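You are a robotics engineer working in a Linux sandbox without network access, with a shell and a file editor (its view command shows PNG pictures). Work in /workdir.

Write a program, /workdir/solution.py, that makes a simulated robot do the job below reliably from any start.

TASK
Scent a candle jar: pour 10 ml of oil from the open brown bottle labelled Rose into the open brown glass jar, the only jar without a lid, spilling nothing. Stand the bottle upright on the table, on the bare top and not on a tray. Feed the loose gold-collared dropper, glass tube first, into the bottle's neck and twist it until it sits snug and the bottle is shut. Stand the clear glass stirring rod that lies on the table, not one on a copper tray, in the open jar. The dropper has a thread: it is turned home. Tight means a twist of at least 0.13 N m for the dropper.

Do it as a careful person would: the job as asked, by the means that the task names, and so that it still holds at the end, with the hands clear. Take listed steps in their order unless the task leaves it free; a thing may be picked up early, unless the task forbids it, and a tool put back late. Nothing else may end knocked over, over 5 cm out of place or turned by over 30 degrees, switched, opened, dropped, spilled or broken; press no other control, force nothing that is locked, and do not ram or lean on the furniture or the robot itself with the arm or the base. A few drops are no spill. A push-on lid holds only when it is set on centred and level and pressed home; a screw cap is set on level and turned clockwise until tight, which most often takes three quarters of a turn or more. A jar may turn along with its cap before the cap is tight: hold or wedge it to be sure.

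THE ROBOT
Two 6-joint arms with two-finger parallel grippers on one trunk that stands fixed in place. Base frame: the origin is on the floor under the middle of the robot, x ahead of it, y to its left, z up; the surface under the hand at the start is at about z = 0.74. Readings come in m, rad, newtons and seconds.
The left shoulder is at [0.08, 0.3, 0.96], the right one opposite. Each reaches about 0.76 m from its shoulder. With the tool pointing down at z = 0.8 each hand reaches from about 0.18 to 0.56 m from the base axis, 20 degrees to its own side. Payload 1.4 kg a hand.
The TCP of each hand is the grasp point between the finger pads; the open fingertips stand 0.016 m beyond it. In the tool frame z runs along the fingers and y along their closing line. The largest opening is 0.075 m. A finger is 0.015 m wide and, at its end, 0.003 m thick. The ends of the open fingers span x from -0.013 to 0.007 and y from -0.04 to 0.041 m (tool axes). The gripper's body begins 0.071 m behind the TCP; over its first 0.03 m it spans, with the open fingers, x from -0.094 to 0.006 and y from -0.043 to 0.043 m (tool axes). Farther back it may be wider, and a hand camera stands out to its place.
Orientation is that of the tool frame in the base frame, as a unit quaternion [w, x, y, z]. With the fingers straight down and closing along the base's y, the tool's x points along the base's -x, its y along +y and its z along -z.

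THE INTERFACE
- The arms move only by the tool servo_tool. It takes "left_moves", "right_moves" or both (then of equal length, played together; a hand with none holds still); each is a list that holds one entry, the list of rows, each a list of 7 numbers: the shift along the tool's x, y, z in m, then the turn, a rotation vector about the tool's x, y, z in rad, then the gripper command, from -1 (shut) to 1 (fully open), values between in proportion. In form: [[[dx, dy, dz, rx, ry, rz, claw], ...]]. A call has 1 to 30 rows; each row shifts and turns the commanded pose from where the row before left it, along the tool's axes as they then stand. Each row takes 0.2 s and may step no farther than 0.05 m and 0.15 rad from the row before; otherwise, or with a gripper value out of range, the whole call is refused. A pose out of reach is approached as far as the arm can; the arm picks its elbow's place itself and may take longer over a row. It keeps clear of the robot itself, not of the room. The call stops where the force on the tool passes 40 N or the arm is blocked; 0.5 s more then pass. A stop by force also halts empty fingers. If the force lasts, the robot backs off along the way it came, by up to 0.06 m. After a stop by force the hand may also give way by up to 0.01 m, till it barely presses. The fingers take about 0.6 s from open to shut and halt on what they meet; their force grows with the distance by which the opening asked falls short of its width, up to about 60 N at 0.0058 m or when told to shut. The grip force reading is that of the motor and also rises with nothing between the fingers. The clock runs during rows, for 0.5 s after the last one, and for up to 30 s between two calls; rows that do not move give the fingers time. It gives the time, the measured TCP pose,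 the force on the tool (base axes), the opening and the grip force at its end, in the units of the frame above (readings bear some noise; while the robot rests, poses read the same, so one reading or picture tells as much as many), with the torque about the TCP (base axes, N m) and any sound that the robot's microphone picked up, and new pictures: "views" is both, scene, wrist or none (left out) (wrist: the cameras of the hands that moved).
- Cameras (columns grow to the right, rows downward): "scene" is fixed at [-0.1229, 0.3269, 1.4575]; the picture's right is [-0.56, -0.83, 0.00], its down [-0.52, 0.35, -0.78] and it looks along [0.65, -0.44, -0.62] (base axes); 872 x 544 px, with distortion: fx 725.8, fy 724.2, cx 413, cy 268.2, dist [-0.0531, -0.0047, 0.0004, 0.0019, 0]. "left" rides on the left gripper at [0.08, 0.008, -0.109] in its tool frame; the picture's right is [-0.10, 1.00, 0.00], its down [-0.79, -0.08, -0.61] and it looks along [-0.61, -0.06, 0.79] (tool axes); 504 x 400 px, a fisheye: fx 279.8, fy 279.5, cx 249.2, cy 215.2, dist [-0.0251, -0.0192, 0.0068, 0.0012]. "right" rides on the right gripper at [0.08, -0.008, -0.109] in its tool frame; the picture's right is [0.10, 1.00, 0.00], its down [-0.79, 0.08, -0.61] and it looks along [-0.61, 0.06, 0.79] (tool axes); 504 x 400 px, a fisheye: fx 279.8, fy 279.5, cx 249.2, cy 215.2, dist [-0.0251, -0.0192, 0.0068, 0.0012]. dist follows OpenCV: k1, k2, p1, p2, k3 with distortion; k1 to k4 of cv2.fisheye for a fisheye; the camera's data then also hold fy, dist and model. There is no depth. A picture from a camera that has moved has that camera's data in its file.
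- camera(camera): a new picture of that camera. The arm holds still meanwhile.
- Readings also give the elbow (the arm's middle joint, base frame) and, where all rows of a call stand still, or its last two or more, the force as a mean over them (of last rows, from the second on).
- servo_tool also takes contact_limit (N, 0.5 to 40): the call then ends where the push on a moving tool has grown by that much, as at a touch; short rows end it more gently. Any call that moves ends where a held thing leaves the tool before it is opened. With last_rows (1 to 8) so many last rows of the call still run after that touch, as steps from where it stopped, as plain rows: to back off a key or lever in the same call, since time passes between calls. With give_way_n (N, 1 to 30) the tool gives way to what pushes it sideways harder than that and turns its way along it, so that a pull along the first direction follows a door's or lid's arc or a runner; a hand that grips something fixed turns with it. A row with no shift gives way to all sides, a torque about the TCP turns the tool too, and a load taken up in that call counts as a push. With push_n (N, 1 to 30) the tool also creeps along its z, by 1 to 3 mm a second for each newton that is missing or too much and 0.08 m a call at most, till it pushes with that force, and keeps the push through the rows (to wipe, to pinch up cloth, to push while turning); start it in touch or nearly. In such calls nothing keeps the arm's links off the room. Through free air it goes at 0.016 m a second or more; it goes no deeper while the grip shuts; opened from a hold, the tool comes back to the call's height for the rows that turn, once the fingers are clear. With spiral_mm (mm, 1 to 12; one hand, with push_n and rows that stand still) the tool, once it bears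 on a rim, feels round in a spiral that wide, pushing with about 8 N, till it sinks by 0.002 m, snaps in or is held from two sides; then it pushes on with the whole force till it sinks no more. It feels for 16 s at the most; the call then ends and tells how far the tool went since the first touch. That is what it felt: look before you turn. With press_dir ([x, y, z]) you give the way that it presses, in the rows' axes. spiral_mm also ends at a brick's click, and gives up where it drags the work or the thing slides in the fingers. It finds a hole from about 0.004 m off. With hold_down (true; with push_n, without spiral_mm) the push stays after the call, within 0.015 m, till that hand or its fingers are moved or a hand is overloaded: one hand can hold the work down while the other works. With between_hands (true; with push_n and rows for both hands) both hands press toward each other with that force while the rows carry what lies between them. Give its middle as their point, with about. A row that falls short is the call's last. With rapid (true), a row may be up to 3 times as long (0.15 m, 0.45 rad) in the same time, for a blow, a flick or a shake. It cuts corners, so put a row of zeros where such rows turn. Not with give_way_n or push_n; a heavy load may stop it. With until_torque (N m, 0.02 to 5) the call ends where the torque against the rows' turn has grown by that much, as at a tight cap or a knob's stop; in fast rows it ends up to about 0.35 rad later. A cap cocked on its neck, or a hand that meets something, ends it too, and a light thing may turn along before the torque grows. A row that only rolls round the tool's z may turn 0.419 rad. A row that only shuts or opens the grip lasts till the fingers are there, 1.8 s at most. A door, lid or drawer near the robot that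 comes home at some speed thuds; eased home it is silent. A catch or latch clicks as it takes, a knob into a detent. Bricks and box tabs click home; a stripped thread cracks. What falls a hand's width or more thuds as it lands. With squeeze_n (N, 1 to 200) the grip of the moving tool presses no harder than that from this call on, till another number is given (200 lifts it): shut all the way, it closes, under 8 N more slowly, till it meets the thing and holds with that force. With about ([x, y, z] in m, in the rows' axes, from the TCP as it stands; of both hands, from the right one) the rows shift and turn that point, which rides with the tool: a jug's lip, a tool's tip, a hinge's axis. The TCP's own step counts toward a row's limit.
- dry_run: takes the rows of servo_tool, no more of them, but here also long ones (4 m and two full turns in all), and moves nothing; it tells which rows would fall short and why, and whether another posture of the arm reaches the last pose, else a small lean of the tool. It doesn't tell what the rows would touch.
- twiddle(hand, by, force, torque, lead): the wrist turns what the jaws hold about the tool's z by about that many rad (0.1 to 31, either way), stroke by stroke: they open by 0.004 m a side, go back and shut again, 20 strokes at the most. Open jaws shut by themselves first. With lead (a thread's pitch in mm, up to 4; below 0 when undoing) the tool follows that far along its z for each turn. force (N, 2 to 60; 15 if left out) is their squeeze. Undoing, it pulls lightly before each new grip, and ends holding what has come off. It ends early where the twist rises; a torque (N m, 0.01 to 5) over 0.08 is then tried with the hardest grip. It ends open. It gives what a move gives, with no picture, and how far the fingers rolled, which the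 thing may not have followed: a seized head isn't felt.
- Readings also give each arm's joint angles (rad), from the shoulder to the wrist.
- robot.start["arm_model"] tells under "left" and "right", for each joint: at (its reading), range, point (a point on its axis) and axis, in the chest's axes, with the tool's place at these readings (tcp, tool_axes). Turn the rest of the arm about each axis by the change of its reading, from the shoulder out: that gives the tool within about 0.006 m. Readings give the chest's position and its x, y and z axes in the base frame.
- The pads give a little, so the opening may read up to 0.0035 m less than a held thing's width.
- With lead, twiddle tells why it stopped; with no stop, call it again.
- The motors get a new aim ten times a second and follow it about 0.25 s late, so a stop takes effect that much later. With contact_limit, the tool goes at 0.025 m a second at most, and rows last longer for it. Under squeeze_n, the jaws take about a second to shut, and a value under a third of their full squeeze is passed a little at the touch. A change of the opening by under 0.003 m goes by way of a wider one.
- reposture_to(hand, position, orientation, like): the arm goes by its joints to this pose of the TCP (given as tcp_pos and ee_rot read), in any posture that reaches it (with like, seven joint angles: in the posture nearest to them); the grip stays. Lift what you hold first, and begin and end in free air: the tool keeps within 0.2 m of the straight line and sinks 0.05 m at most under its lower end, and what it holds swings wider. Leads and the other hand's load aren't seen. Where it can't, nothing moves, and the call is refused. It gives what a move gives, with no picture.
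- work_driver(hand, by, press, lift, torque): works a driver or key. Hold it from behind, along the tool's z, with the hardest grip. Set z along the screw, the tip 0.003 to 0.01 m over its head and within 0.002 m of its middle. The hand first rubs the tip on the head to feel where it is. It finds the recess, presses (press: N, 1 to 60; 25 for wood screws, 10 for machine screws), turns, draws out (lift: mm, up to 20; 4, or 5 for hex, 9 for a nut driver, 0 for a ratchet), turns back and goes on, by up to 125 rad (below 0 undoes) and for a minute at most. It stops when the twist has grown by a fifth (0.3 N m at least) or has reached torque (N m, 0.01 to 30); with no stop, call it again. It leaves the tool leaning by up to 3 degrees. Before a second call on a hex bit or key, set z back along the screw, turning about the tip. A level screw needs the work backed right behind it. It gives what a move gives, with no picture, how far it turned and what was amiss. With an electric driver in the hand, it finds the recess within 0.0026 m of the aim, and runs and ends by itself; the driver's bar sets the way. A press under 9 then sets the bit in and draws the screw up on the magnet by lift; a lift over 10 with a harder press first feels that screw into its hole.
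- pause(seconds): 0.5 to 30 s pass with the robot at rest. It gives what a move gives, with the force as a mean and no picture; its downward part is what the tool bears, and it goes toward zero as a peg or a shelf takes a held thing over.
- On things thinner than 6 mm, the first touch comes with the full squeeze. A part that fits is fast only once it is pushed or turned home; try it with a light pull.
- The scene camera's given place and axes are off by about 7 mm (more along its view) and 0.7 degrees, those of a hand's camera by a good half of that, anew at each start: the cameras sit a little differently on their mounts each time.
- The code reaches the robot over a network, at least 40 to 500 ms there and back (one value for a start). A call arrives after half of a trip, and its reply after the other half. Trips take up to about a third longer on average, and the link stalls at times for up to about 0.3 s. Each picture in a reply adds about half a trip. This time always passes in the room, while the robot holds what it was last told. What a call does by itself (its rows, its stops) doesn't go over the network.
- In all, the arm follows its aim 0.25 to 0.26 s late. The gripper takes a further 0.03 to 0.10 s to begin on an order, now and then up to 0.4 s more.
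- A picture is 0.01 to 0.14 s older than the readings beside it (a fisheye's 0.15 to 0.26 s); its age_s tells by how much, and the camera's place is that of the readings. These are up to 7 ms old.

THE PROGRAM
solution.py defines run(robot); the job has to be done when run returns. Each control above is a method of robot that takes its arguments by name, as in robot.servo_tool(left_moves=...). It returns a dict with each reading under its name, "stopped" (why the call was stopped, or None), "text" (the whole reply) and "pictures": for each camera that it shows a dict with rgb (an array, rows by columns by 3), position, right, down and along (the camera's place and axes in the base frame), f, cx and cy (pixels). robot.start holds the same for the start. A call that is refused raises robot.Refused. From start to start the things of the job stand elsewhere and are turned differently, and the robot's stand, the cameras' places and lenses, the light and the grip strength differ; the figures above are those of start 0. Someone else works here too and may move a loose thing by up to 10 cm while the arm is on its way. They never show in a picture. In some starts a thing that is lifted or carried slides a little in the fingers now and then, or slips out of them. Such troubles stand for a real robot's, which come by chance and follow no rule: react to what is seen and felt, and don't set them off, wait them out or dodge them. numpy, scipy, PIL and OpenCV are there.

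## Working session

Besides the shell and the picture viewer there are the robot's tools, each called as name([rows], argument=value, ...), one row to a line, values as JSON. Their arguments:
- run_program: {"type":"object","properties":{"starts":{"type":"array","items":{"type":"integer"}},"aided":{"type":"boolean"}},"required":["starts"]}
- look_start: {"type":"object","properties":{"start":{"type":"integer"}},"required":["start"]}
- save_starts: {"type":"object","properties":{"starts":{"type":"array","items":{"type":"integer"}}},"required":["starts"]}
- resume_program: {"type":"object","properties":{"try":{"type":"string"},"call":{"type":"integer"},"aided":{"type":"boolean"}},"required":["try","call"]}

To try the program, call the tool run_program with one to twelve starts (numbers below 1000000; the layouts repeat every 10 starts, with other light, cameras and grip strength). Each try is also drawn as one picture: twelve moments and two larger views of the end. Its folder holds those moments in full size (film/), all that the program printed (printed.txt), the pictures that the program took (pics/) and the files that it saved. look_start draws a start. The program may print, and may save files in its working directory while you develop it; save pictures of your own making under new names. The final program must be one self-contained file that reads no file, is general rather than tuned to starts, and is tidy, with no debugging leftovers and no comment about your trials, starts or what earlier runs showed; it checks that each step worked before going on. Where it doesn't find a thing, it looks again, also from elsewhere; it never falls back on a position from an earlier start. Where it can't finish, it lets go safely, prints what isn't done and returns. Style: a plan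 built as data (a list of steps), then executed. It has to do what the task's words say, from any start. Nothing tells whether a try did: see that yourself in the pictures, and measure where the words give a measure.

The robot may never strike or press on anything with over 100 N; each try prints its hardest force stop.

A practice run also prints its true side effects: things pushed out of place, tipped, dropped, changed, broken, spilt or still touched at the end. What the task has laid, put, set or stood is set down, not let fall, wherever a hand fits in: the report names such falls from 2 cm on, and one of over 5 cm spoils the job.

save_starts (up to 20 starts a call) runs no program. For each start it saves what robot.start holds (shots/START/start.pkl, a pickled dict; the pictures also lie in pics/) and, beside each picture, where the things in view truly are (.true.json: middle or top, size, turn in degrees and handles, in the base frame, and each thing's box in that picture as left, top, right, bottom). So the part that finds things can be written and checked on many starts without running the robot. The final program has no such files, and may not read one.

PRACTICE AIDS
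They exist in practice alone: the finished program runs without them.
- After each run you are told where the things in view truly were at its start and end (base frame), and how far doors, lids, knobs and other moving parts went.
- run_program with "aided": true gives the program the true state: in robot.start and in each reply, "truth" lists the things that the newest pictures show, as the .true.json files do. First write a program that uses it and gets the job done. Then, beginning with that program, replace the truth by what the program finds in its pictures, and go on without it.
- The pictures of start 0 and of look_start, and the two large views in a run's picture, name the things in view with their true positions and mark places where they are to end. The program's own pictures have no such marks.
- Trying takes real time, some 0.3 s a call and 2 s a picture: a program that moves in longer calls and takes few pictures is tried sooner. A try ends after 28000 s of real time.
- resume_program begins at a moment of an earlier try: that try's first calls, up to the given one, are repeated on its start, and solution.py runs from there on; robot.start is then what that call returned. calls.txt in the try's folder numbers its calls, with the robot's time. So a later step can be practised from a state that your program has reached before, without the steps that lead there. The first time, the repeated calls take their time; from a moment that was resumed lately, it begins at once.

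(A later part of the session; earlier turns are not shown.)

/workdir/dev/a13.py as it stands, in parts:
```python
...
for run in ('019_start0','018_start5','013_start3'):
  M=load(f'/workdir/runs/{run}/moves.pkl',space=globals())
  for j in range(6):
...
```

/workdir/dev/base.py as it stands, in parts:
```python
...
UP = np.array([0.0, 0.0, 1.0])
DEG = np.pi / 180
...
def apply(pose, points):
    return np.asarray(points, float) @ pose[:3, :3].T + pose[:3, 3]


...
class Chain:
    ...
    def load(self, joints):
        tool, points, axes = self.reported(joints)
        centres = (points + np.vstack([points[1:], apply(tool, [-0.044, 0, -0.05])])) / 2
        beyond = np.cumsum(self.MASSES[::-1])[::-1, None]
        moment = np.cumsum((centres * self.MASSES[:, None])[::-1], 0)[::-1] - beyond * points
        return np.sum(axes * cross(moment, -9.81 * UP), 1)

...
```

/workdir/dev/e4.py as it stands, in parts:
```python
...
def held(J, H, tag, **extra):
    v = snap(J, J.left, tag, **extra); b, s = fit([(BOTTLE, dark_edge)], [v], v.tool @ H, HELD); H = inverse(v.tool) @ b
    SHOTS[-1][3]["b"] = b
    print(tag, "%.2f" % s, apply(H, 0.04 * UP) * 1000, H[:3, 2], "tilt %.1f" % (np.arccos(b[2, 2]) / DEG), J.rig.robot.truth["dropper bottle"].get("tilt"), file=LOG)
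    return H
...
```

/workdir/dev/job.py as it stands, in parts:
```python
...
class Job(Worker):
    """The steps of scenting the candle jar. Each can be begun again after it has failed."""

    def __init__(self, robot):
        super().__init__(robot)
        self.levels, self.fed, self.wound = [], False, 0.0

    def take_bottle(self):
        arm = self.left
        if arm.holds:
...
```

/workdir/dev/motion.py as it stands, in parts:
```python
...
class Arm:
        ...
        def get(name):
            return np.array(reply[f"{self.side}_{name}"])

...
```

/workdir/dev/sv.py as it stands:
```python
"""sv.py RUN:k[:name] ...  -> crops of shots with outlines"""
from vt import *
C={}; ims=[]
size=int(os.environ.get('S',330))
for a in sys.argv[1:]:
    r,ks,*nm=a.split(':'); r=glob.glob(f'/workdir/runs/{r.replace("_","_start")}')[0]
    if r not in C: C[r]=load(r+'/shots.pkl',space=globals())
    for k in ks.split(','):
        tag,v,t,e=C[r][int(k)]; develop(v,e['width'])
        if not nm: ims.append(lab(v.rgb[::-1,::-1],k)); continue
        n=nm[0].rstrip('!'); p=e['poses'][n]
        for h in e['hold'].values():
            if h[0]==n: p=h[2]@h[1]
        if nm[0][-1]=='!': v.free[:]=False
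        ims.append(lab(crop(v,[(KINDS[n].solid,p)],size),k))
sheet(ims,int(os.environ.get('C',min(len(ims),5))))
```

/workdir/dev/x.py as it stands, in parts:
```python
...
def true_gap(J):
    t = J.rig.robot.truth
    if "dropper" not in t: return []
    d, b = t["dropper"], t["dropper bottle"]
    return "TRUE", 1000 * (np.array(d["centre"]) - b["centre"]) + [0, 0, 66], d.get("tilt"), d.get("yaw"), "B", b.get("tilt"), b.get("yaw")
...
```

```bash
cd /workdir/dev; cat vt.py; cat > mv.py <<'E'
from vt import *
r=glob.glob(f'/workdir/runs/{sys.argv[1].replace("_","_start")}')[0]
M=load(r+'/moves.pkl',space=globals()); a,b=int(sys.argv[2]),int(sys.argv[3])
np.set_printoptions(precision=2)
for m in M:
    for s in sys.argv[4:]:
        x=m[s]
        if a<=x[8]<=b: print(x[8],s[0],'aim',x[0],'err',x[1]-x[0],'F',np.round(x[2]),'w %.4f'%x[4],'p',np.round(x[9][:3,3]*1000))
E
export OMP_NUM_THREADS=1; python3 mv.py 022_4 242 246 right; grep -n "^244" -A1 ../runs/022_start4/calls.txt | cut -c1-300; grep -n "TROUBLE" ../runs/022_start7/log.txt | cut -c1-100
```

```text
from offline import *
from vision import *
import time
def crop(v,items,size=330,zoom=None,flip=True):
    px=np.vstack([v.project(s.rings(p)).reshape(-1,2) for s,p in items]); c=(px.min(0)+px.max(0))/2; z=zoom or size/(np.ptp(px,axis=0).max()+16)
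    s=-z if (v.side and flip) else z; M=np.array([[s,0,size/2-s*c[0]],[0,s,size/2-s*c[1]]])
    im=cv2.warpAffine((255*(v.rgb/255)**0.7).astype(np.uint8),M,(size,size),flags=cv2.INTER_CUBIC)
    for so,p in items:
        for q in so.outline(v,p)[1]@M[:,:2].T+M[:,2]: cv2.circle(im,tuple(np.round(q).astype(int).tolist()),0,(0,255,0),1 if size<400 else 2)
    return im
def unroll(v,pose,h0,h1,r,ppm=8,gamma=0.7,solid=None):
    a=pose[:3,2]; s=unit(cross(pose[:3,3]-v.pose[:3,3],a)); H=np.arange(h1,h0,-0.001/ppm); X=np.arange(-r,r,0.001/ppm)
    P=pose[:3,3]+H[:,None,None]*a+X[None,:,None]*s
    im=cv2.remap((255*(v.rgb/255)**gamma).astype(np.uint8),v.project(P).astype(np.float32),None,cv2.INTER_CUBIC)
    for h in range(int(np.ceil(h0*200))*5,int(h1*1000),5):
        y=int((h1*1000-h)*ppm); cv2.line(im,(0,y),(8,y),(255,255,0))
        if h%10==0: cv2.putText(im,str(h),(10,y+4),0,0.4,(255,255,0))
    for x in range(-40,41,5): cv2.line(im,(int((r*1000+x)*ppm),0),(int((r*1000+x)*ppm),8),(255,255,0))
    if solid is not None:
        pts,px,_=solid.outline(v,pose); n=cross(a,s); rays=v.rays(px); Q=v.pose[:3,3]+rays*(((pose[:3,3]-v.pose[:3,3])@n)/(rays@n))[:,None]-pose[:3,3]
        for q in Q: cv2.circle(im,(int((q@s+r)*1000*ppm),int((h1-q@a)*1000*ppm)),1,(0,255,0),-1)
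    return im
def axis_pose(p,a):
    a=unit(a); x=unit(cross(a,[0.1,0.2,1.0] if abs(a[2])<0.7 else [0,1.0,0])); return frame(np.column_stack([x,cross(a,x),a]),p)
242 r aim [-0.46  0.01  2.    0.96  1.57 -0.03] err [-0.11  0.1   0.25 -0.35 -0.03 -0.11] F [ 2. -0. -0.] w 0.0454 p [ 264. -427.  841.]
243 r aim [-0.46  0.01  2.    0.96  1.57 -0.03] err [-0.11  0.1   0.25 -0.35 -0.03 -0.11] F [2. 0. 0.] w 0.0454 p [ 264. -427.  841.]
244 r aim [ 0.82  0.74  2.18 -0.96  1.4  -0.17] err [0. 0. 0. 0. 0. 0.] F [ 1. -0.  2.] w 0.0749 p [386.  83. 771.]
245 r aim [ 0.82  0.74  2.18 -0.96  1.4  -0.17] err [-0.  0.  0. -0. -0. -0.] F [-0. -2.  3.] w 0.0749 p [385.  84. 771.]
246 r aim [ 0.79  0.58  2.38 -0.99  1.37 -0.19] err [-0.    0.03 -0.01 -0.03 -0.02  0.01] F [ 4.  4. -6.] w 0.0749 p [360.  50. 787.]
244:244 450.4 s servo_tool
245-245 452.0 s pause
83:[215/27] TROUBLE the collar does not go over the bottle's neck
97:[238/29] TROUBLE a move was stopped: stopped in row 24 (right hand): the force on the tool passed
```

```bash
cd /workdir/dev; export OMP_NUM_THREADS=1; python3 mv.py 022_4 216 232 right; grep -n "spiral" job_v2.py; grep -n "def call" -A14 motion.py | head -30
```

```text
217 r aim [ 0.97  0.79  1.78 -0.73  1.36 -0.08] err [ 0.01 -0.01  0.    0.01  0.01  0.  ] F [ 0. -1.  3.] w 0.0191 p [366. 214. 845.]
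218 r aim [ 0.97  0.79  1.78 -0.74  1.36 -0.08] err [ 0.   -0.02  0.01  0.01  0.01  0.  ] F [-2. -1.  2.] w 0.0191 p [366. 214. 845.]
219 r aim [ 0.97  0.79  1.78 -0.74  1.35 -0.08] err [ 0.   -0.01  0.    0.01  0.01  0.  ] F [-1. -2.  1.] w 0.0191 p [366. 214. 843.]
220 r aim [ 0.97  0.79  1.78 -0.74  1.35 -0.08] err [ 0.01  0.13  0.1  -0.45  0.01  0.03] F [-0.  0.  8.] w 0.0191 p [366. 216. 827.]
221 r aim [ 0.97  0.79  1.78 -0.74  1.35 -0.08] err [ 0.01  0.13  0.1  -0.45  0.01  0.03] F [-0. -0.  8.] w 0.0191 p [366. 216. 826.]
223 r aim [ 0.97  0.79  1.78 -0.74  1.35 -0.08] err [ 0.01  0.13  0.1  -0.45  0.01  0.03] F [-0. -0.  8.] w 0.0191 p [366. 216. 827.]
224 r aim [ 0.97  0.79  1.78 -0.74  1.35 -0.08] err [ 0.01  0.13  0.1  -0.41  0.    0.01] F [-2.  0. 10.] w 0.0263 p [363. 212. 815.]
225 r aim [ 0.97  0.79  1.78 -0.74  1.35 -0.08] err [ 0.01  0.13  0.1  -0.41 -0.01  0.01] F [-3. -1. 10.] w 0.0454 p [362. 212. 814.]
226 r aim [ 0.94  0.63  2.01 -0.8   1.33 -0.09] err [ 0.02  0.19  0.11 -0.44  0.01  0.  ] F [2. 4. 3.] w 0.0454 p [337. 169. 810.]
227 r aim [ 0.94  0.63  2.01 -0.8   1.33 -0.09] err [ 0.02  0.19  0.11 -0.44  0.01  0.  ] F [1. 5. 2.] w 0.0454 p [337. 168. 810.]
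228 r aim [ 0.94  0.63  2.01 -0.8   1.33 -0.09] err [ 0.02  0.19  0.11 -0.44  0.01  0.  ] F [1. 4. 3.] w 0.0454 p [338. 168. 810.]
229 r aim [ 0.94  0.63  2.01 -0.8   1.33 -0.09] err [ 0.02  0.19  0.11 -0.44  0.01  0.  ] F [1. 4. 3.] w 0.0454 p [338. 168. 810.]
230 r aim [ 0.94  0.63  2.01 -0.8   1.33 -0.09] err [ 0.02  0.19  0.11 -0.44  0.01  0.  ] F [1. 5. 4.] w 0.0454 p [338. 168. 810.]
231 r aim [-0.46  0.01  2.    0.96  1.57 -0.03] err [-0.11  0.1   0.25 -0.36 -0.03 -0.11] F [ 3. -1. -1.] w 0.0454 p [ 264. -427.  841.]
232 r aim [-0.46  0.01  2.    0.96  1.57 -0.03] err [-0.11  0.1   0.26 -0.36 -0.03 -0.11] F [ 2. -1. -1.] w 0.0454 p [ 264. -427.  841.]
453:        for spiral in (3, 4, 5):
456:            rig.play({arm: [arm.aim] * 3}, push_n=5, spiral_mm=spiral, press_dir=down)
134:    def call(self, control, **arguments):
135-        reply = getattr(self.robot, control)(**arguments)
136-        stopped = reply["stopped"] or ("it fell short" if "out of reach" in reply["text"] else None)
137-        self.resting = control == "pause"
138-        for arm in self.arms.values():
139-            arm.read(reply)
140-            if stopped and f"{arm.side}_moves" in arguments:
141-                arm.aim = arm.joints
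142-        trace(self, reply)  # LOG
143-        for arm in self.arms.values():
144-            if arm.holds and arm.width < 0.003:
145-                raise Trouble(f"the {self.unload(arm)} has slipped out of the fingers")
146-        if stopped and "spiral_mm" not in arguments:
147-            raise Trouble(f"a move was stopped: {stopped}")
148-
```

```bash
cd /workdir/dev; export OMP_NUM_THREADS=1; sed -n 445,466p job_v2.py; for s in 0 1 2 3 5 6 7 8 9; do n=$(grep -m1 "went since" ../runs/022_start$s/log.txt | sed 's/\[\([0-9]*\).*/\1/'); grep -A1 -m1 "went since" ../runs/022_start$s/log.txt | cut -c1-150; [ -n "$n" ] && python3 mv.py 022_$s $((n-1)) $n right; done
```

```text
        view = self.see(self.right)
        bottle = fit(KINDS["bottle"].parts, [view], self.poses["bottle"], [0, 0, 0, 0.002, 0.002, 0.002])[0]
        height = collar_height(view, bottle)
        log("collar", height, 1000 * (bottle - self.poses["bottle"])[:3, 3], *true_gap(self)); mark("collar", b=bottle)  # LOG
        return height is not None and height < highest

    def seat(self):
        rig, arm = self.rig, self.right
        for spiral in (3, 4, 5):
            rig.creep(arm, self.over_neck(0.1))
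            down = [float(v) for v in -arm.aimed_pose()[2, :3]]
            rig.play({arm: [arm.aim] * 3}, push_n=5, spiral_mm=spiral, press_dir=down)
            arm.aim = arm.joints
            if self.collar_sits(0.09):
                self.let_go(arm, 0.035)
                return
            rig.creep(arm, self.over_neck(0.105))
        raise Trouble("the collar does not go over the bottle's neck")

    def twist(self):
        rig, arm, twists = self.rig, self.right, []
        for _ in range(9):
[225/26]    note ['the right tool went since the first touch: [-0.0002, -0.0022, -0.0126]', 'stopped in row 3 (right hand): it sank and bears again, o
[227/27] collar 0.0815 [ 0.9  3.9 -0.6] TRUE [ 0.  0. 85.] 0 -178 B 0 -92
224 r aim [ 0.99  0.85  1.65 -0.56  1.35 -0.09] err [ 0.   -0.   -0.01  0.01  0.   -0.  ] F [-1. -1.  0.] w 0.0192 p [369. 237. 844.]
225 r aim [ 0.98  0.92  1.72 -0.83  1.32 -0.09] err [0. 0. 0. 0. 0. 0.] F [ 1. -0. -0.] w 0.0190 p [369. 238. 830.]
[218/26]    note ['the right tool went since the first touch: [0.0003, -0.0035, -0.0124]', 'stopped in row 3 (right hand): it sank and bears again, or
[220/27] collar 0.081 [ 1.3  3.4 -0.5] TRUE [ 0.  0. 85.] 1 140 B 1 -110
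217 r aim [ 1.01  0.92  1.54 -0.5   1.39 -0.13] err [-0.   -0.01  0.   -0.    0.01 -0.  ] F [-3. -4.  2.] w 0.0193 p [368. 256. 844.]
218 r aim [ 1.01  0.97  1.6  -0.75  1.39 -0.13] err [0. 0. 0. 0. 0. 0.] F [0. 1. 0.] w 0.0192 p [370. 259. 830.]
[251/32]    note ['the right tool went since the first touch: [0.0, -0.0041, -0.0114]', 'stopped in row 3 (right hand): it sank and bears again, or is
[253/33] collar 0.0785 [-0.598 -1.231  1.24 ] TRUE [ 1.  2. 87.] 5 148 B 1 -96
250 r aim [ 1.    0.88  1.65 -0.51  1.2  -0.12] err [-0.   -0.01 -0.01  0.01 -0.   -0.  ] F [-1. -1.  2.] w 0.0194 p [328. 256. 845.]
251 r aim [ 0.99  0.95  1.72 -0.81  1.16 -0.12] err [0. 0. 0. 0. 0. 0.] F [0. 0. 0.] w 0.0194 p [329. 256. 832.]
[210/24]    note ['the right tool went since the first touch: [-0.0017, -0.0061, -0.0129]', 'stopped in row 3 (right hand): it sank and bears again, o
[212/25] collar None [ 1.1 -2.1 -1.8] TRUE [-1.  0. 85.] 1 139 B 0 -105
209 r aim [ 0.92  0.79  1.82 -0.59  1.33 -0.14] err [ 0.   -0.02  0.    0.01 -0.    0.  ] F [-0. -1.  0.] w 0.0191 p [371. 195. 847.]
210 r aim [ 0.9   0.88  1.91 -0.93  1.29 -0.13] err [0. 0. 0. 0. 0. 0.] F [-1.  1.  0.] w 0.0191 p [372. 192. 827.]
[269/34]    note ['the right tool went since the first touch: [-0.0008, -0.0059, -0.0122]', 'stopped in row 3 (right hand): it sank and bears again, o
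[271/35] collar None [ 2.   1.3 -1.1] TRUE [ 0.  1. 86.] 2 -173 B 2 73
268 r aim [ 0.97  0.81  1.67 -0.59  1.32 -0.1 ] err [-0.    0.01 -0.   -0.01 -0.   -0.  ] F [-1. -2. -1.] w 0.0194 p [388. 217. 844.]
269 r aim [ 0.95  0.89  1.77 -0.92  1.28 -0.09] err [0. 0. 0. 0. 0. 0.] F [0. 1. 1.] w 0.0191 p [389. 216. 832.]
[232/28]    note ['the right tool went since the first touch: [-0.0019, -0.0049, -0.0125]', 'stopped in row 3 (right hand): it sank and bears again, o
[234/29] collar 0.081 [-0.3 -1.6 -0.2] TRUE [ 0.  0. 85.] 1 179 B 1 -92
231 r aim [ 0.95  0.87  1.54 -0.35  1.33 -0.1 ] err [ 0.    0.01 -0.   -0.    0.01  0.  ] F [ 0.  1. -1.] w 0.0192 p [390. 234. 845.]
232 r aim [ 0.95  0.94  1.66 -0.71  1.32 -0.08] err [0. 0. 0. 0. 0. 0.] F [ 0. -0.  0.] w 0.0192 p [391. 235. 830.]
[213/26]    note ['the right tool went since the first touch: [0.0005, 0.0004, -0.0012]']
[215/27] collar None [ 0.371  1.186 -1.437] TRUE [ 0.  0. 85.] 1 -177 B 1 -95
212 r aim [ 0.99  0.86  1.66 -0.57  1.38 -0.01] err [ 0.   -0.01 -0.    0.02  0.01  0.  ] F [-0.  2.  0.] w 0.0194 p [371. 234. 844.]
213 r aim [ 0.99  0.86  1.66 -0.57  1.38 -0.01] err [ 0.01  0.11  0.08 -0.4   0.01  0.01] F [0. 0. 6.] w 0.0192 p [372. 238. 827.]
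[233/28]    note ['the right tool went since the first touch: [-0.0029, -0.0037, -0.0124]', 'stopped in row 3 (right hand): it sank and bears again, o
[235/29] collar 0.081 [-1.7 -3.3 -0.2] TRUE [ 0.  0. 85.] 1 140 B 1 -43
232 r aim [ 0.85  0.59  2.2  -0.82  1.18 -0.18] err [ 0.   -0.01  0.01 -0.01  0.    0.01] F [-1. -2.  1.] w 0.0191 p [347. 114. 844.]
233 r aim [ 0.85  0.68  2.26 -1.09  1.16 -0.16] err [0. 0. 0. 0. 0. 0.] F [1. 0. 1.] w 0.0194 p [344. 115. 832.]
[220/26]    note ['the right tool went since the first touch: [-0.0015, -0.0053, -0.0126]', 'stopped in row 3 (right hand): it sank and bears again, o
[222/27] collar None [ 0.4  3.6 -1.5] TRUE [ 0. -1. 86.] 1 -177 B 1 -93
219 r aim [ 1.    0.86  1.65 -0.56  1.38 -0.07] err [-0.   -0.01 -0.01  0.   -0.   -0.  ] F [0. 0. 1.] w 0.0192 p [371. 236. 844.]
220 r aim [ 0.99  0.94  1.74 -0.91  1.37 -0.06] err [0. 0. 0. 0. 0. 0.] F [1. 2. 0.] w 0.0192 p [370. 235. 830.]
```

```bash
cd /workdir/runs; grep -v "guess\|stops so far" 022_start2/log.txt | cut -c1-150 | sed -n '1,112p' | grep -v CHECKPOINT
```

```text
[47/-1] locate jar [[-0.     0.     1.   ] [ 0.601  0.206  0.742]] 0.748
[47/-1] locate bottle [[-0.     0.     1.   ] [ 0.517  0.239  0.742]] 0.7056
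[47/-1] locate dropper [[-1.    -0.012 -0.008] [ 0.385  0.167  0.75 ]] 0.9198
[47/-1] locate rod [[ 0.336  0.942 -0.006] [ 0.38  -0.025  0.744]] 0.9713
[53/1] locate jar [[-0.     0.     1.   ] [ 0.6    0.206  0.742]] 0.6983
[53/1] locate bottle [[-0.    -0.     1.   ] [ 0.517  0.239  0.742]] 0.5599
[53/1] choose grasp the bottle 1 -0.8727
[56/2] confirm bottle [ 0.3 -2.1 -0.1] 0.6774
[63/3] confirm bottle [0.065 0.068 0.524] 0.7687
[64/3] picked bottle 0.0308 [35.4  0.  23.4] [ 0.53  -0.529 -1.462]
[67/4] regard bottle 0.7419 [ 6.  -0.5 10.1] [ 5.7 -0.4 -7. ]
[67/4] choose tip the bottle over the jar 0.8817 (-0.6969 -0.8727)
[72/5] regard bottle 0.8864 [ 0.118  1.12  -0.347] [ 0.856 -0.7   -0.854]
[72/5] level 35.8 0.04806
[72/5] confirm jar [ 1.085 -0.258 -0.477] 0.7973
[72/5] poured 0 of 19.64
[75/6] regard bottle 0.7955 [ 0.536 -0.068  1.184] [-0.706  0.921  0.697]
[80/6] tilt 91.64 91.86
[86/7] regard bottle 0.8788 [-1.33  -0.671  0.042] [ 1.8 -0.1 -1.8]
[86/7] level 28.2 0.04305
[86/7] confirm jar [ 0.551 -0.126 -0.458] 0.7933
[86/7] poured 4.351 of 19.64
[89/8] regard bottle 0.8788 [0.582 0.727 0.178] [ 0.384  0.078 -0.358]
[94/8] tilt 94.93 95
[99/9] regard bottle 0.8712 [-0.807 -0.537  0.347] [ 0.467 -0.051 -0.425]
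[99/9] level 18.4 0.02807
[99/9] confirm jar [ 0.1   -0.012 -0.323] 0.7898
[99/9] poured 9.962 of 19.64
[99/9] choose stand the bottle on bare table 0.8815 ([0.33 0.26 0.74] -1.02)
[103/10] regard bottle 0.9318 [-0.094 -0.148  0.202] [ 0.192  0.078 -0.173]
[116/11] confirm bottle [ 0.057  0.563 -0.064] 0.9947
[123/13] locate dropper [[-0.996  0.021 -0.09 ] [ 0.386  0.167  0.751]] 0.8312
[123/13] choose grasp the dropper 0.8517 (right -1 -0.5236)
[126/14] confirm dropper [ 0.7  2.4 -0.2] 0.875
[133/15] confirm dropper [0. 0. 0.] 0
[133/15] TROUBLE the dropper is not where it was
[142/17] locate jar None 0.4
[142/17] locate bottle [[-0.    -0.     1.   ] [ 0.329  0.259  0.742]] 0.9532
[142/17] collar None [ 0.675 -0.585 -0.59 ] TRUE [ 76. -93.  32.] 90 -90 B 0 -95
[142/17] collar None [ 0.235  0.111 -0.575] TRUE [ 76. -93.  32.] 90 -90 B 0 -95
[149/19] locate dropper [[-0.989  0.042 -0.139] [ 0.387  0.169  0.751]] 0.7516
[149/19] choose grasp the dropper 1 (left -1 0)
[153/20] confirm dropper [-1.7 -2.4 -0.3] 0.7857
[159/21] confirm dropper [-0.739 -0.141 -0.37 ] 0.8544
[160/21] picked dropper 0.0201 [2.3 0.  5.6] [ 0.605 -0.8   -0.461]
[161/21] choose lay the dropper down 0.8762 [[-0.559  0.829 -0.   ] [ 0.3    0.03   0.75 ]]
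[178/23] locate dropper [[-0.544  0.838 -0.03 ] [ 0.296  0.028  0.75 ]] 0.9161
[178/23] choose grasp the dropper 0.8824 (right 1 0.3491)
[181/24] confirm dropper [-0.031  1.482 -0.095] 0.8846
[188/25] confirm dropper [ 0.376  0.556 -0.117] 0.8831
[189/25] picked dropper 0.0194 [0.7 0.1 9. ] [0.432 0.162 1.084]
[196/27] confirm bottle [ 0.171 -0.958 -0.667] 0.9854
[196/27] regard dropper 0.8523 [-0.5 -1.2 -5.5] [-2.5  1.   5.5]
[196/27] tip [  2.3 -10.9 135.1] TRUE [  1.  -4. 205.] 8 147 B 0 -95
[209/29] confirm bottle [0.523 0.31  0.191] 0.9926
[209/29] regard dropper 0.7293 [1.228 0.46  0.687] [-0.422  0.098  1.118]
[209/29] tip [-0.2 -3.1 91.6] TRUE [ -1.  -1. 163.] 2 146 B 0 -95
[222/31] confirm bottle [ 0.119 -0.112  0.02 ] 0.9922
[222/31] regard dropper 0.7698 [ 0.455 -0.191  0.011] [-0.053 -0.041  0.144]
[222/31] tip [-0.2  0.  94.4] TRUE [ -1.   1. 166.] 1 146 B 0 -95
[247/32] collar 0.1025 [ 1.1  3.5 -1.5] TRUE [ -1.   0. 102.] 1 146 B 0 -95
[251/32]    stopped stopped in row 3 (right hand): it sank and bears again, or is held from two sides; the commanded pose is now the measured one
[251/32]    note ['the right tool went since the first touch: [0.0, -0.0041, -0.0114]', 'stopped in row 3 (right hand): it sank and bears again, or is
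[253/33] collar 0.0785 [-0.598 -1.231  1.24 ] TRUE [ 1.  2. 87.] 5 148 B 1 -96
[312/33] twists [0.05  0.085 0.12  0.08  0.055 0.03  0.07  0.09  0.035 0.075 0.03  0.08  0.095 0.085 0.075 0.085 0.095 0.055 0.085 0.135 0.085 0.1   0
[320/34] confirm bottle [-0.6  4.2 -0.6] 0.629
[320/34] collar 0.082 [ 0.279  1.109 -0.571] TRUE [ 0.  0. 82.] 0 141 B 0 -101
[320/34] choose reach the jar with the rod 0.85 (0.7507 1.571)
[320/34] choose reach the jar with the rod 0.85 (-0.1734 0)
[327/36] locate rod [[ 0.34   0.94  -0.003] [ 0.379 -0.025  0.745]] 0.9602
[327/36] choose grasp the rod 0.8908 (left 1 0.2094)
[331/37] confirm rod [ 0.434 -0.627  0.157] 0.9492
[338/38] confirm rod [0.  1.6 0.3] 0.7081
[339/38] picked rod 0.0068 [45.7 -0.1 19.6] [-0.5 -0.5 -1.7]
[340/38] choose reach the jar with the rod 0.85 (-0.1734 0)
[342/38] TROUBLE there is no place to watch from
[345/38] locate jar None 0.4
[346/38]    note ["right hand out of reach, approached as far as the arm can: row 28 (row 28: the arm can't take that pose from this posture; short by
[346/38] TROUBLE a move was stopped: it fell short
[348/38] locate jar None 0.4
[360/42] locate jar [[-0.001  0.001  1.   ] [ 0.604  0.206  0.742]] 0.8196
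[360/42] locate jar None 0.4
[372/46] locate jar [[-0.001  0.001  1.   ] [ 0.604  0.206  0.74 ]] 0.7948
[372/46] locate jar None 0.4
[384/50] locate jar [[-0.001  0.001  1.   ] [ 0.604  0.206  0.742]] 0.8127
[384/50] locate jar None 0.4
[396/54] locate jar [[-0.     0.001  1.   ] [ 0.603  0.206  0.74 ]] 0.8382
[396/54] locate jar None 0.4
[408/58] locate jar [[-0.001  0.001  1.   ] [ 0.603  0.207  0.74 ]] 0.8133
[408/58] TROUBLE the jar cannot be found
[410/58] locate jar None 0.4
[422/62] locate jar [[-0.001  0.001  1.   ] [ 0.604  0.206  0.742]] 0.8333
[422/62] locate jar None 0.4
[434/66] locate jar [[-0.001  0.001  1.   ] [ 0.604  0.206  0.74 ]] 0.8157
[434/66] locate jar None 0.4
[446/70] locate jar [[-0.001  0.001  1.   ] [ 0.603  0.205  0.742]] 0.8257
[446/70] locate jar None 0.4
[458/74] locate jar [[-0.     0.001  1.   ] [ 0.603  0.206  0.741]] 0.8336
[458/74] locate jar None 0.4
[470/78] locate jar [[-0.001  0.001  1.   ] [ 0.602  0.206  0.741]] 0.805
[470/78] TROUBLE the jar cannot be found
```

```bash
cd /workdir/runs/022_start2; ls . film | head -50; grep -rl "spil" . 2>/dev/null | head; cat printed.txt | head -20 | cut -c1-200
```

```text
.:
calls.txt
feed.ck
film
film.png
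leave_bottle.ck
log.txt
moves.pkl
pics
pour.ck
printed.txt
seat.ck
shots.pkl
solution.py
stand_bottle.ck
steady_bottle.ck
survey.ck
take_bottle.ck
twist.ck

film:
00_0s.png
01_29s.png
02_70s.png
03_109s.png
04_164s.png
05_244s.png
06_378s.png
07_533s.png
08_702s.png
09_821s.png
10_963s.png
11_1104s.png
While trying to feed the dropper into the bottle and twist it tight: the dropper is not where it was.
While trying to stand the rod in the jar: there is no place to watch from.
While trying to stand the rod in the jar: a move was stopped: it fell short.
While trying to stand the rod in the jar: the jar cannot be found.
While trying to stand the rod in the jar: the jar cannot be found.
While trying to stand the rod in the jar: the jar cannot be found.
While trying to stand the rod in the jar: the jar cannot be found.
Not done: stand the rod in the jar; clear the hands.
```

View /workdir/runs/022_start2/film.png

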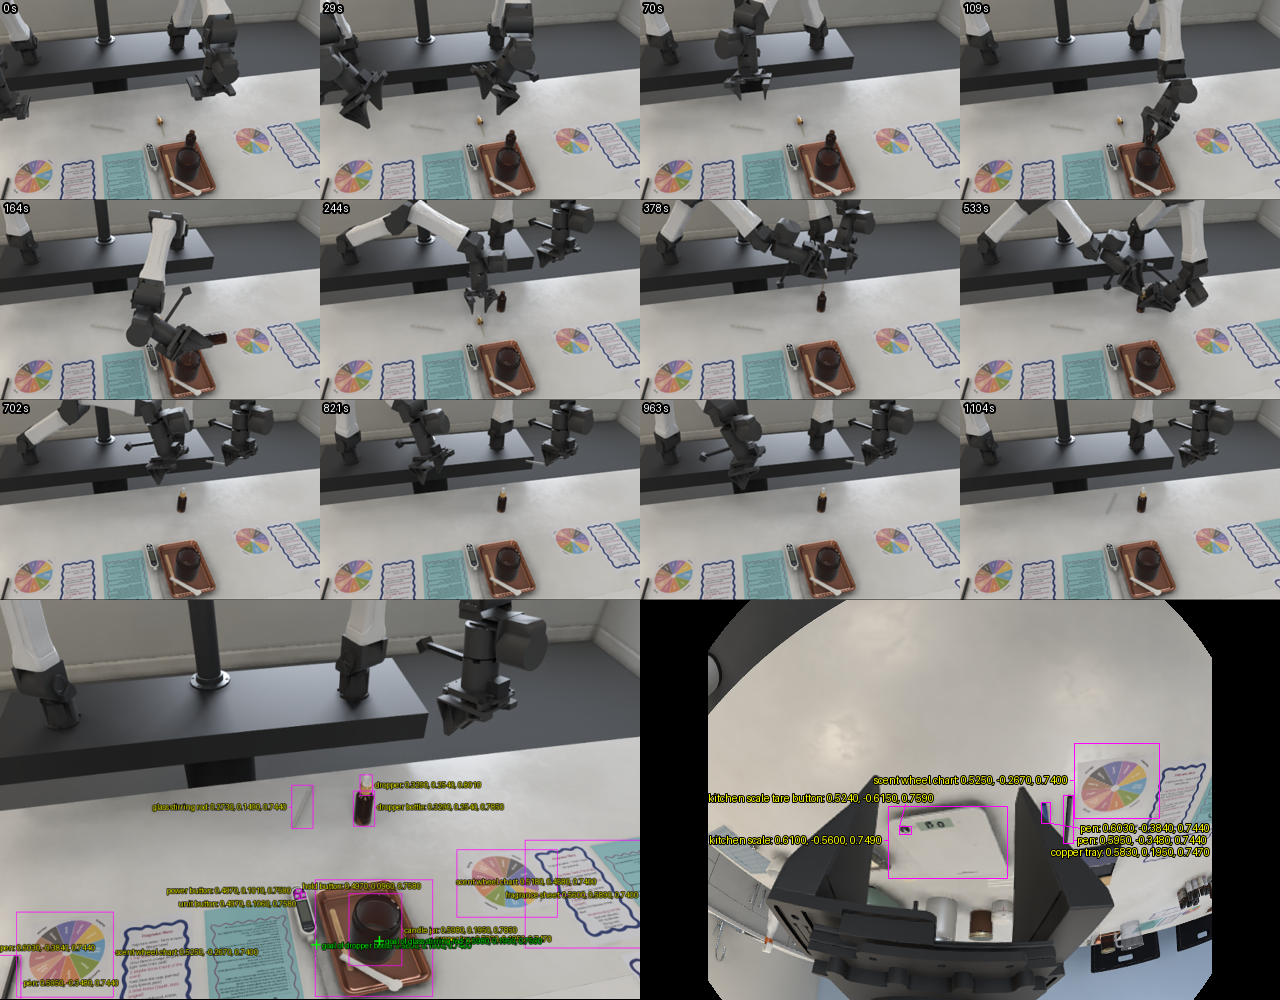

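```bash
cd /workdir/dev; export OMP_NUM_THREADS=1; cat > a14.py <<'E'
from vt import *
for s in sys.argv[1:]:
    r=f'/workdir/runs/{s.replace("_","_start")}'; S=load(r+'/shots.pkl',space=globals())
    for k,(tag,v,t,e) in enumerate(S):
        h=e['hold']['left']
        if h[0]=='bottle' and v.side=='left':
            P=h[2]@h[1]; tilt=np.arccos(P[2,2])/DEG
            if tilt>40:
                b,j=t['dropper bottle'],t['candle jar']
                print(s,k,'tilt %.1f'%tilt,'lip-jar',np.round(1000*(apply(P,0.0895*UP)-e['poses']['jar'][:3,3])),'mid',np.round(1000*(apply(P,0.045*UP)-e['poses']['jar'][:3,3]-0.043*UP)),'true',np.round(1000*(np.array(b['centre'])-j['centre'])),b.get('tilt'))
E
python3 a14.py 022_2 022_0 022_1 022_3; python3 sv.py 022_2:3,4,6,8; python3 - <<'E'
import cv2,numpy as np
a=cv2.imread('/tmp/m0.png'); b=cv2.imread('/workdir/runs/022_start2/film/04_164s.png'); print(a.shape,b.shape)
a=cv2.resize(a,None,fx=0.7,fy=0.7); h=a.shape[0]
H,W=b.shape[:2]; b=b[int(H*.45):,int(W*.35):int(W*.8)]; b=cv2.resize(b,None,fx=2.2,fy=2.2)
o=np.zeros((h+b.shape[0],max(a.shape[1],b.shape[1]),3),np.uint8); o[:h,:a.shape[1]]=a; o[h:,:b.shape[1]]=b; cv2.imwrite('/tmp/m1.png',o)
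E
```

```text
022_2 6 tilt 78.5 lip-jar [ -3.   7. 135.] mid [-3. 51. 83.] true [-2. 52. 83.] 76
022_2 8 tilt 81.8 lip-jar [ -3.   6. 139.] mid [-3. 50. 90.] true [ 0. 51. 90.] 81
022_0 6 tilt 78.6 lip-jar [ -2.   8. 134.] mid [ 7. 51. 83.] true [ 7. 50. 82.] 79
022_0 8 tilt 80.2 lip-jar [ -1.   7. 132.] mid [ 8. 50. 82.] true [ 9. 48. 81.] 80
022_0 10 tilt 80.4 lip-jar [ -1.   7. 133.] mid [ 9. 50. 82.] true [ 9. 49. 81.] 80
022_1 6 tilt 78.3 lip-jar [ -3.   7. 137.] mid [-2. 50. 85.] true [ 0. 51. 84.] 78
022_1 8 tilt 80.0 lip-jar [ -2.   6. 135.] mid [-2. 50. 84.] true [-1. 50. 82.] 80
022_1 10 tilt 80.9 lip-jar [ -3.   7. 133.] mid [-2. 51. 83.] true [ 0. 51. 81.] 81
022_3 6 tilt 78.3 lip-jar [  0.   9. 138.] mid [10. 51. 86.] true [12. 50. 86.] 78
022_3 8 tilt 80.3 lip-jar [  0.   8. 138.] mid [10. 51. 87.] true [13. 50. 86.] 80
(400, 2016, 3) (400, 640, 3)
```

View /tmp/m1.png

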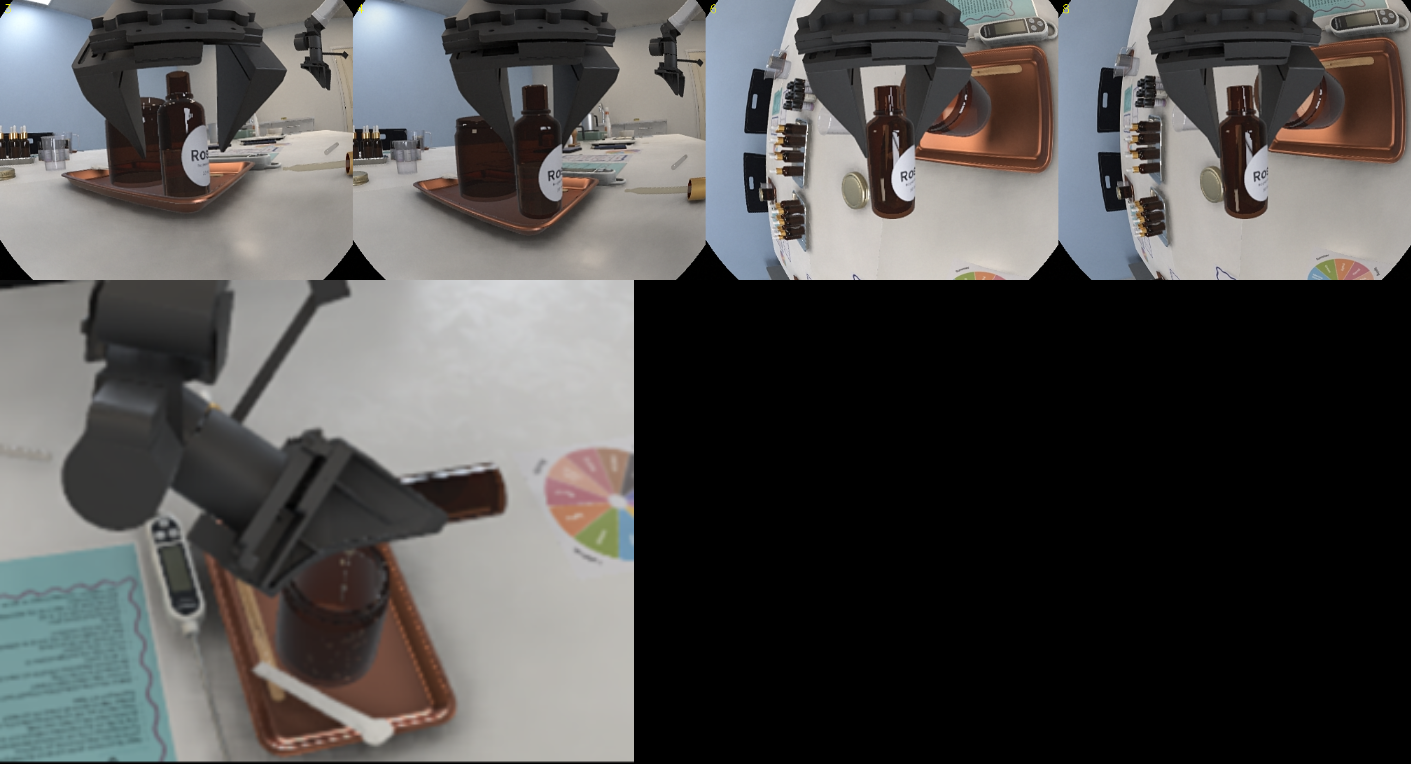

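```bash
cd /workdir/runs; for s in 0 1 3 4 5 6 7 8 9; do grep -m1 "regard bottle" 022_start$s/log.txt; done; echo; sed -n '/CHECKPOINT leave_bottle/,$p' 022_start6/log.txt | grep -v "guess\|choose reach\|locate jar" | cut -c1-130 | head -24; echo; sed -n '/CHECKPOINT leave_bottle/,$p' 022_start5/log.txt | grep -v "guess\|choose reach" | cut -c1-130 | head -24; echo;  sed -n '/CHECKPOINT leave_bottle/,$p' 022_start3/log.txt | grep -v "guess\|choose reach" | cut -c1-130 | head -20; grep -h rod_in_jar 022_*/log.txt | cut -c1-30
```

```text
[65/4] regard bottle 0.9062 [ 1.234  0.215 -0.855] [ 0.553 -0.052 -0.778]
[64/4] regard bottle 0.8931 [ 3.3 -0.4 -1.1] [ 0.452  0.451 -0.637]
[66/4] regard bottle 0.8871 [ 1.4 -0.9 -1.7] [ 0.706  0.431 -0.983]
[65/4] regard bottle 0.9206 [ 1.7 -0.4 -0.4] [ 0.765 -0.171 -1.077]
[67/4] regard bottle 1 [ 1.8 -0.2  0.2] [ 0.973  0.419 -1.346]
[65/4] regard bottle 0.9127 [ 1.459  0.146 -0.659] [ 0.554 -0.088 -0.773]
[65/4] regard bottle 0.8702 [ 3.5 -1.2 -1.3] [ 0.781  0.647 -1.076]
[64/4] regard bottle 0.9921 [ 3.  -1.1 -1. ] [ 0.871  0.36  -1.21 ]
[67/4] regard bottle 0.8828 [ 0.711 -0.421 -0.094] [ 0.726  0.097 -1.013]

[295/30] CHECKPOINT leave_bottle
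[302/32] locate rod [[-0.913  0.408 -0.01 ] [ 0.28  -0.196  0.745]] 0.9114
[302/32] choose grasp the rod 1 (right -1 0.2094)
[305/33] confirm rod [-0.108 -0.224 -0.001] 0.01136
[305/33] TROUBLE the rod is not where it was
[321/37] locate rod [[-0.92   0.39   0.045] [ 0.275 -0.156  0.745]] 0.477
[327/39] locate rod [[-0.906  0.422  0.031] [ 0.273 -0.154  0.745]] 0.5424
[327/39] choose grasp the rod 1 (right -1 0.2094)
[330/40] confirm rod [-0.69   0.041  0.165] 0.4489
[334/41] confirm rod [ 0.645 -0.302  0.234] 0.559
[335/41] TROUBLE the fingers have missed the rod
[353/45] locate rod [[-0.912  0.41   0.029] [ 0.274 -0.156  0.745]] 0.5029
[353/45] choose grasp the rod 1 (right -1 0.2094)
[356/46] confirm rod [-0.351  0.497  0.15 ] 0.4545
[363/47] confirm rod [ 2.2 -0.5  0.3] 0.5868
[364/47] TROUBLE the fingers have missed the rod
[382/51] locate rod [[-0.911  0.412  0.023] [ 0.263 -0.15   0.745]] 0.5489
[382/51] choose grasp the rod 1 (right -1 0.2094)
[385/52] confirm rod [-0.494  0.507  0.179] 0.5284
[389/53] confirm rod [ 1.8 -1.   0.3] 0.5389
[390/53] TROUBLE the fingers have missed the rod
[408/57] locate rod [[-0.907  0.422  0.011] [ 0.272 -0.155  0.745]] 0.5661
[408/57] choose grasp the rod 1 (right -1 0.2094)
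[411/58] confirm rod [-0.572  0.297  0.166] 0.4375

[354/39] CHECKPOINT leave_bottle
[361/41] locate rod [[ 0.033  0.999  0.005] [ 0.296 -0.099  0.745]] 0.7316
[361/41] choose grasp the rod 1 (right 1 0.2094)
[364/42] confirm rod [0. 0. 0.] 0
[364/42] TROUBLE the rod is not where it was
[373/44] locate jar [[0.    0.    1.   ] [0.541 0.087 0.742]] 0.841
[380/46] locate rod [[ 0.02   1.     0.004] [ 0.328 -0.152  0.745]] 0.9286
[386/48] locate rod [[ 0.019  1.     0.005] [ 0.327 -0.152  0.745]] 0.8778
[386/48] choose grasp the rod 1 (right 1 0.2094)
[389/49] confirm rod [0.713 0.747 0.171] 0.7303
[396/50] confirm rod [0.1 1.6 0.3] 0.6386
[397/50] picked rod 0.0072 [46.6  0.3 21. ] [-1.166  0.041 -0.251]
[404/52] confirm jar [ 0.435 -0.902  0.216] 0.8806
[404/52] regard rod 0.6343 [ 5.2 -0.2  1.8] [ 0.013  0.432 -0.065]
[409/52] rod [ 1.1 -0.1 -1.8]
[413/52] rod [ 0.251 -1.054 -0.495]
[415/52] rod [-0.713  0.471 -0.468]
[417/52] rod [-1.6  0.4 -0. ]
[427/54] locate jar [[-0.     0.     1.   ] [ 0.541  0.087  0.742]] 0.84
[427/54] rod_in_jar 0.04295 {'name': 'glass stirring rod', 'centre': [0.563, 0.107, 0.807], 'size': [0.124, 0.008, 0.008], 'yaw': 
[427/54] CHECKPOINT stand_rod
[428/54] CHECKPOINT clear_hands

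[296/29] CHECKPOINT leave_bottle
[303/31] locate rod [[ 0.18   0.984 -0.014] [ 0.415 -0.106  0.745]] 0.9548
[303/31] choose grasp the rod 0.3548 (right -1 0.2094)
[306/32] confirm rod [1.265 0.151 0.122] 0.8864
[313/33] confirm rod [-0.1 -1.7  0.3] 0.6407
[314/33] picked rod 0.0072 [46.1  0.1 20.9] [ 0.433 -0.572 -0.608]
[322/35] confirm jar [-0.445  1.02   0.286] 0.2127
[322/35] TROUBLE the jar is not where it was
[332/37] locate jar [[-0.001 -0.     1.   ] [ 0.607  0.061  0.742]] 0.7824
[335/38] locate jar [[ 0.    -0.     1.   ] [ 0.607  0.061  0.741]] 0.8697
[341/40] confirm jar [ 1.225 -0.719  0.771] 0.8407
[341/40] regard rod 0.6026 [ 7.1  0.6 -2.2] [-0.4  0.1  2.8]
[344/40] rod [0.059 0.684 1.12 ]
[345/40] rod [ 0.165  1.108 -0.703]
[347/40] rod [-0.465  0.642 -0.951]
[349/40] rod [-0.807 -0.331  0.029]
[353/40] locate jar None 0.4
[368/45] locate jar [[0.    0.001 1.   ] [0.607 0.061 0.742]] 0.8772
[371/46] locate jar [[ 0.    -0.     1.   ] [ 0.607  0.06   0.741]] 0.8506
[371/46] rod_in_jar 0.04902 {'name': 'glass stirring rod', 'centre': [0.616, 0.057, 0.809], 'size': [0.124, 0.008, 0.008], 'yaw': 
[347/36] rod_in_jar 0.04534 {'
[371/46] rod_in_jar 0.04902 {'
[386/41] rod_in_jar 0.04035 {'
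[427/54] rod_in_jar 0.04295 {'
[368/41] rod_in_jar 0.04058 {'
[342/38] rod_in_jar 0.04319 {'
[354/39] rod_in_jar 0.04026 {'
```

```bash
cd /workdir/dev; export OMP_NUM_THREADS=1; C=3 python3 sv.py 022_6:38,39,40,41 022_3:34,35; grep -B3 "327/39\] locate rod" ../runs/022_start6/log.txt | cut -c1-100
```

```text
[321/37]   guess rod [ 0.275 -0.161  0.744] 0.3606
[321/37] locate rod [[-0.92   0.39   0.045] [ 0.275 -0.156  0.745]] 0.477
[327/39]   guess rod [ 0.28  -0.152  0.744] 0.2725
[327/39] locate rod [[-0.906  0.422  0.031] [ 0.273 -0.154  0.745]] 0.5424
```

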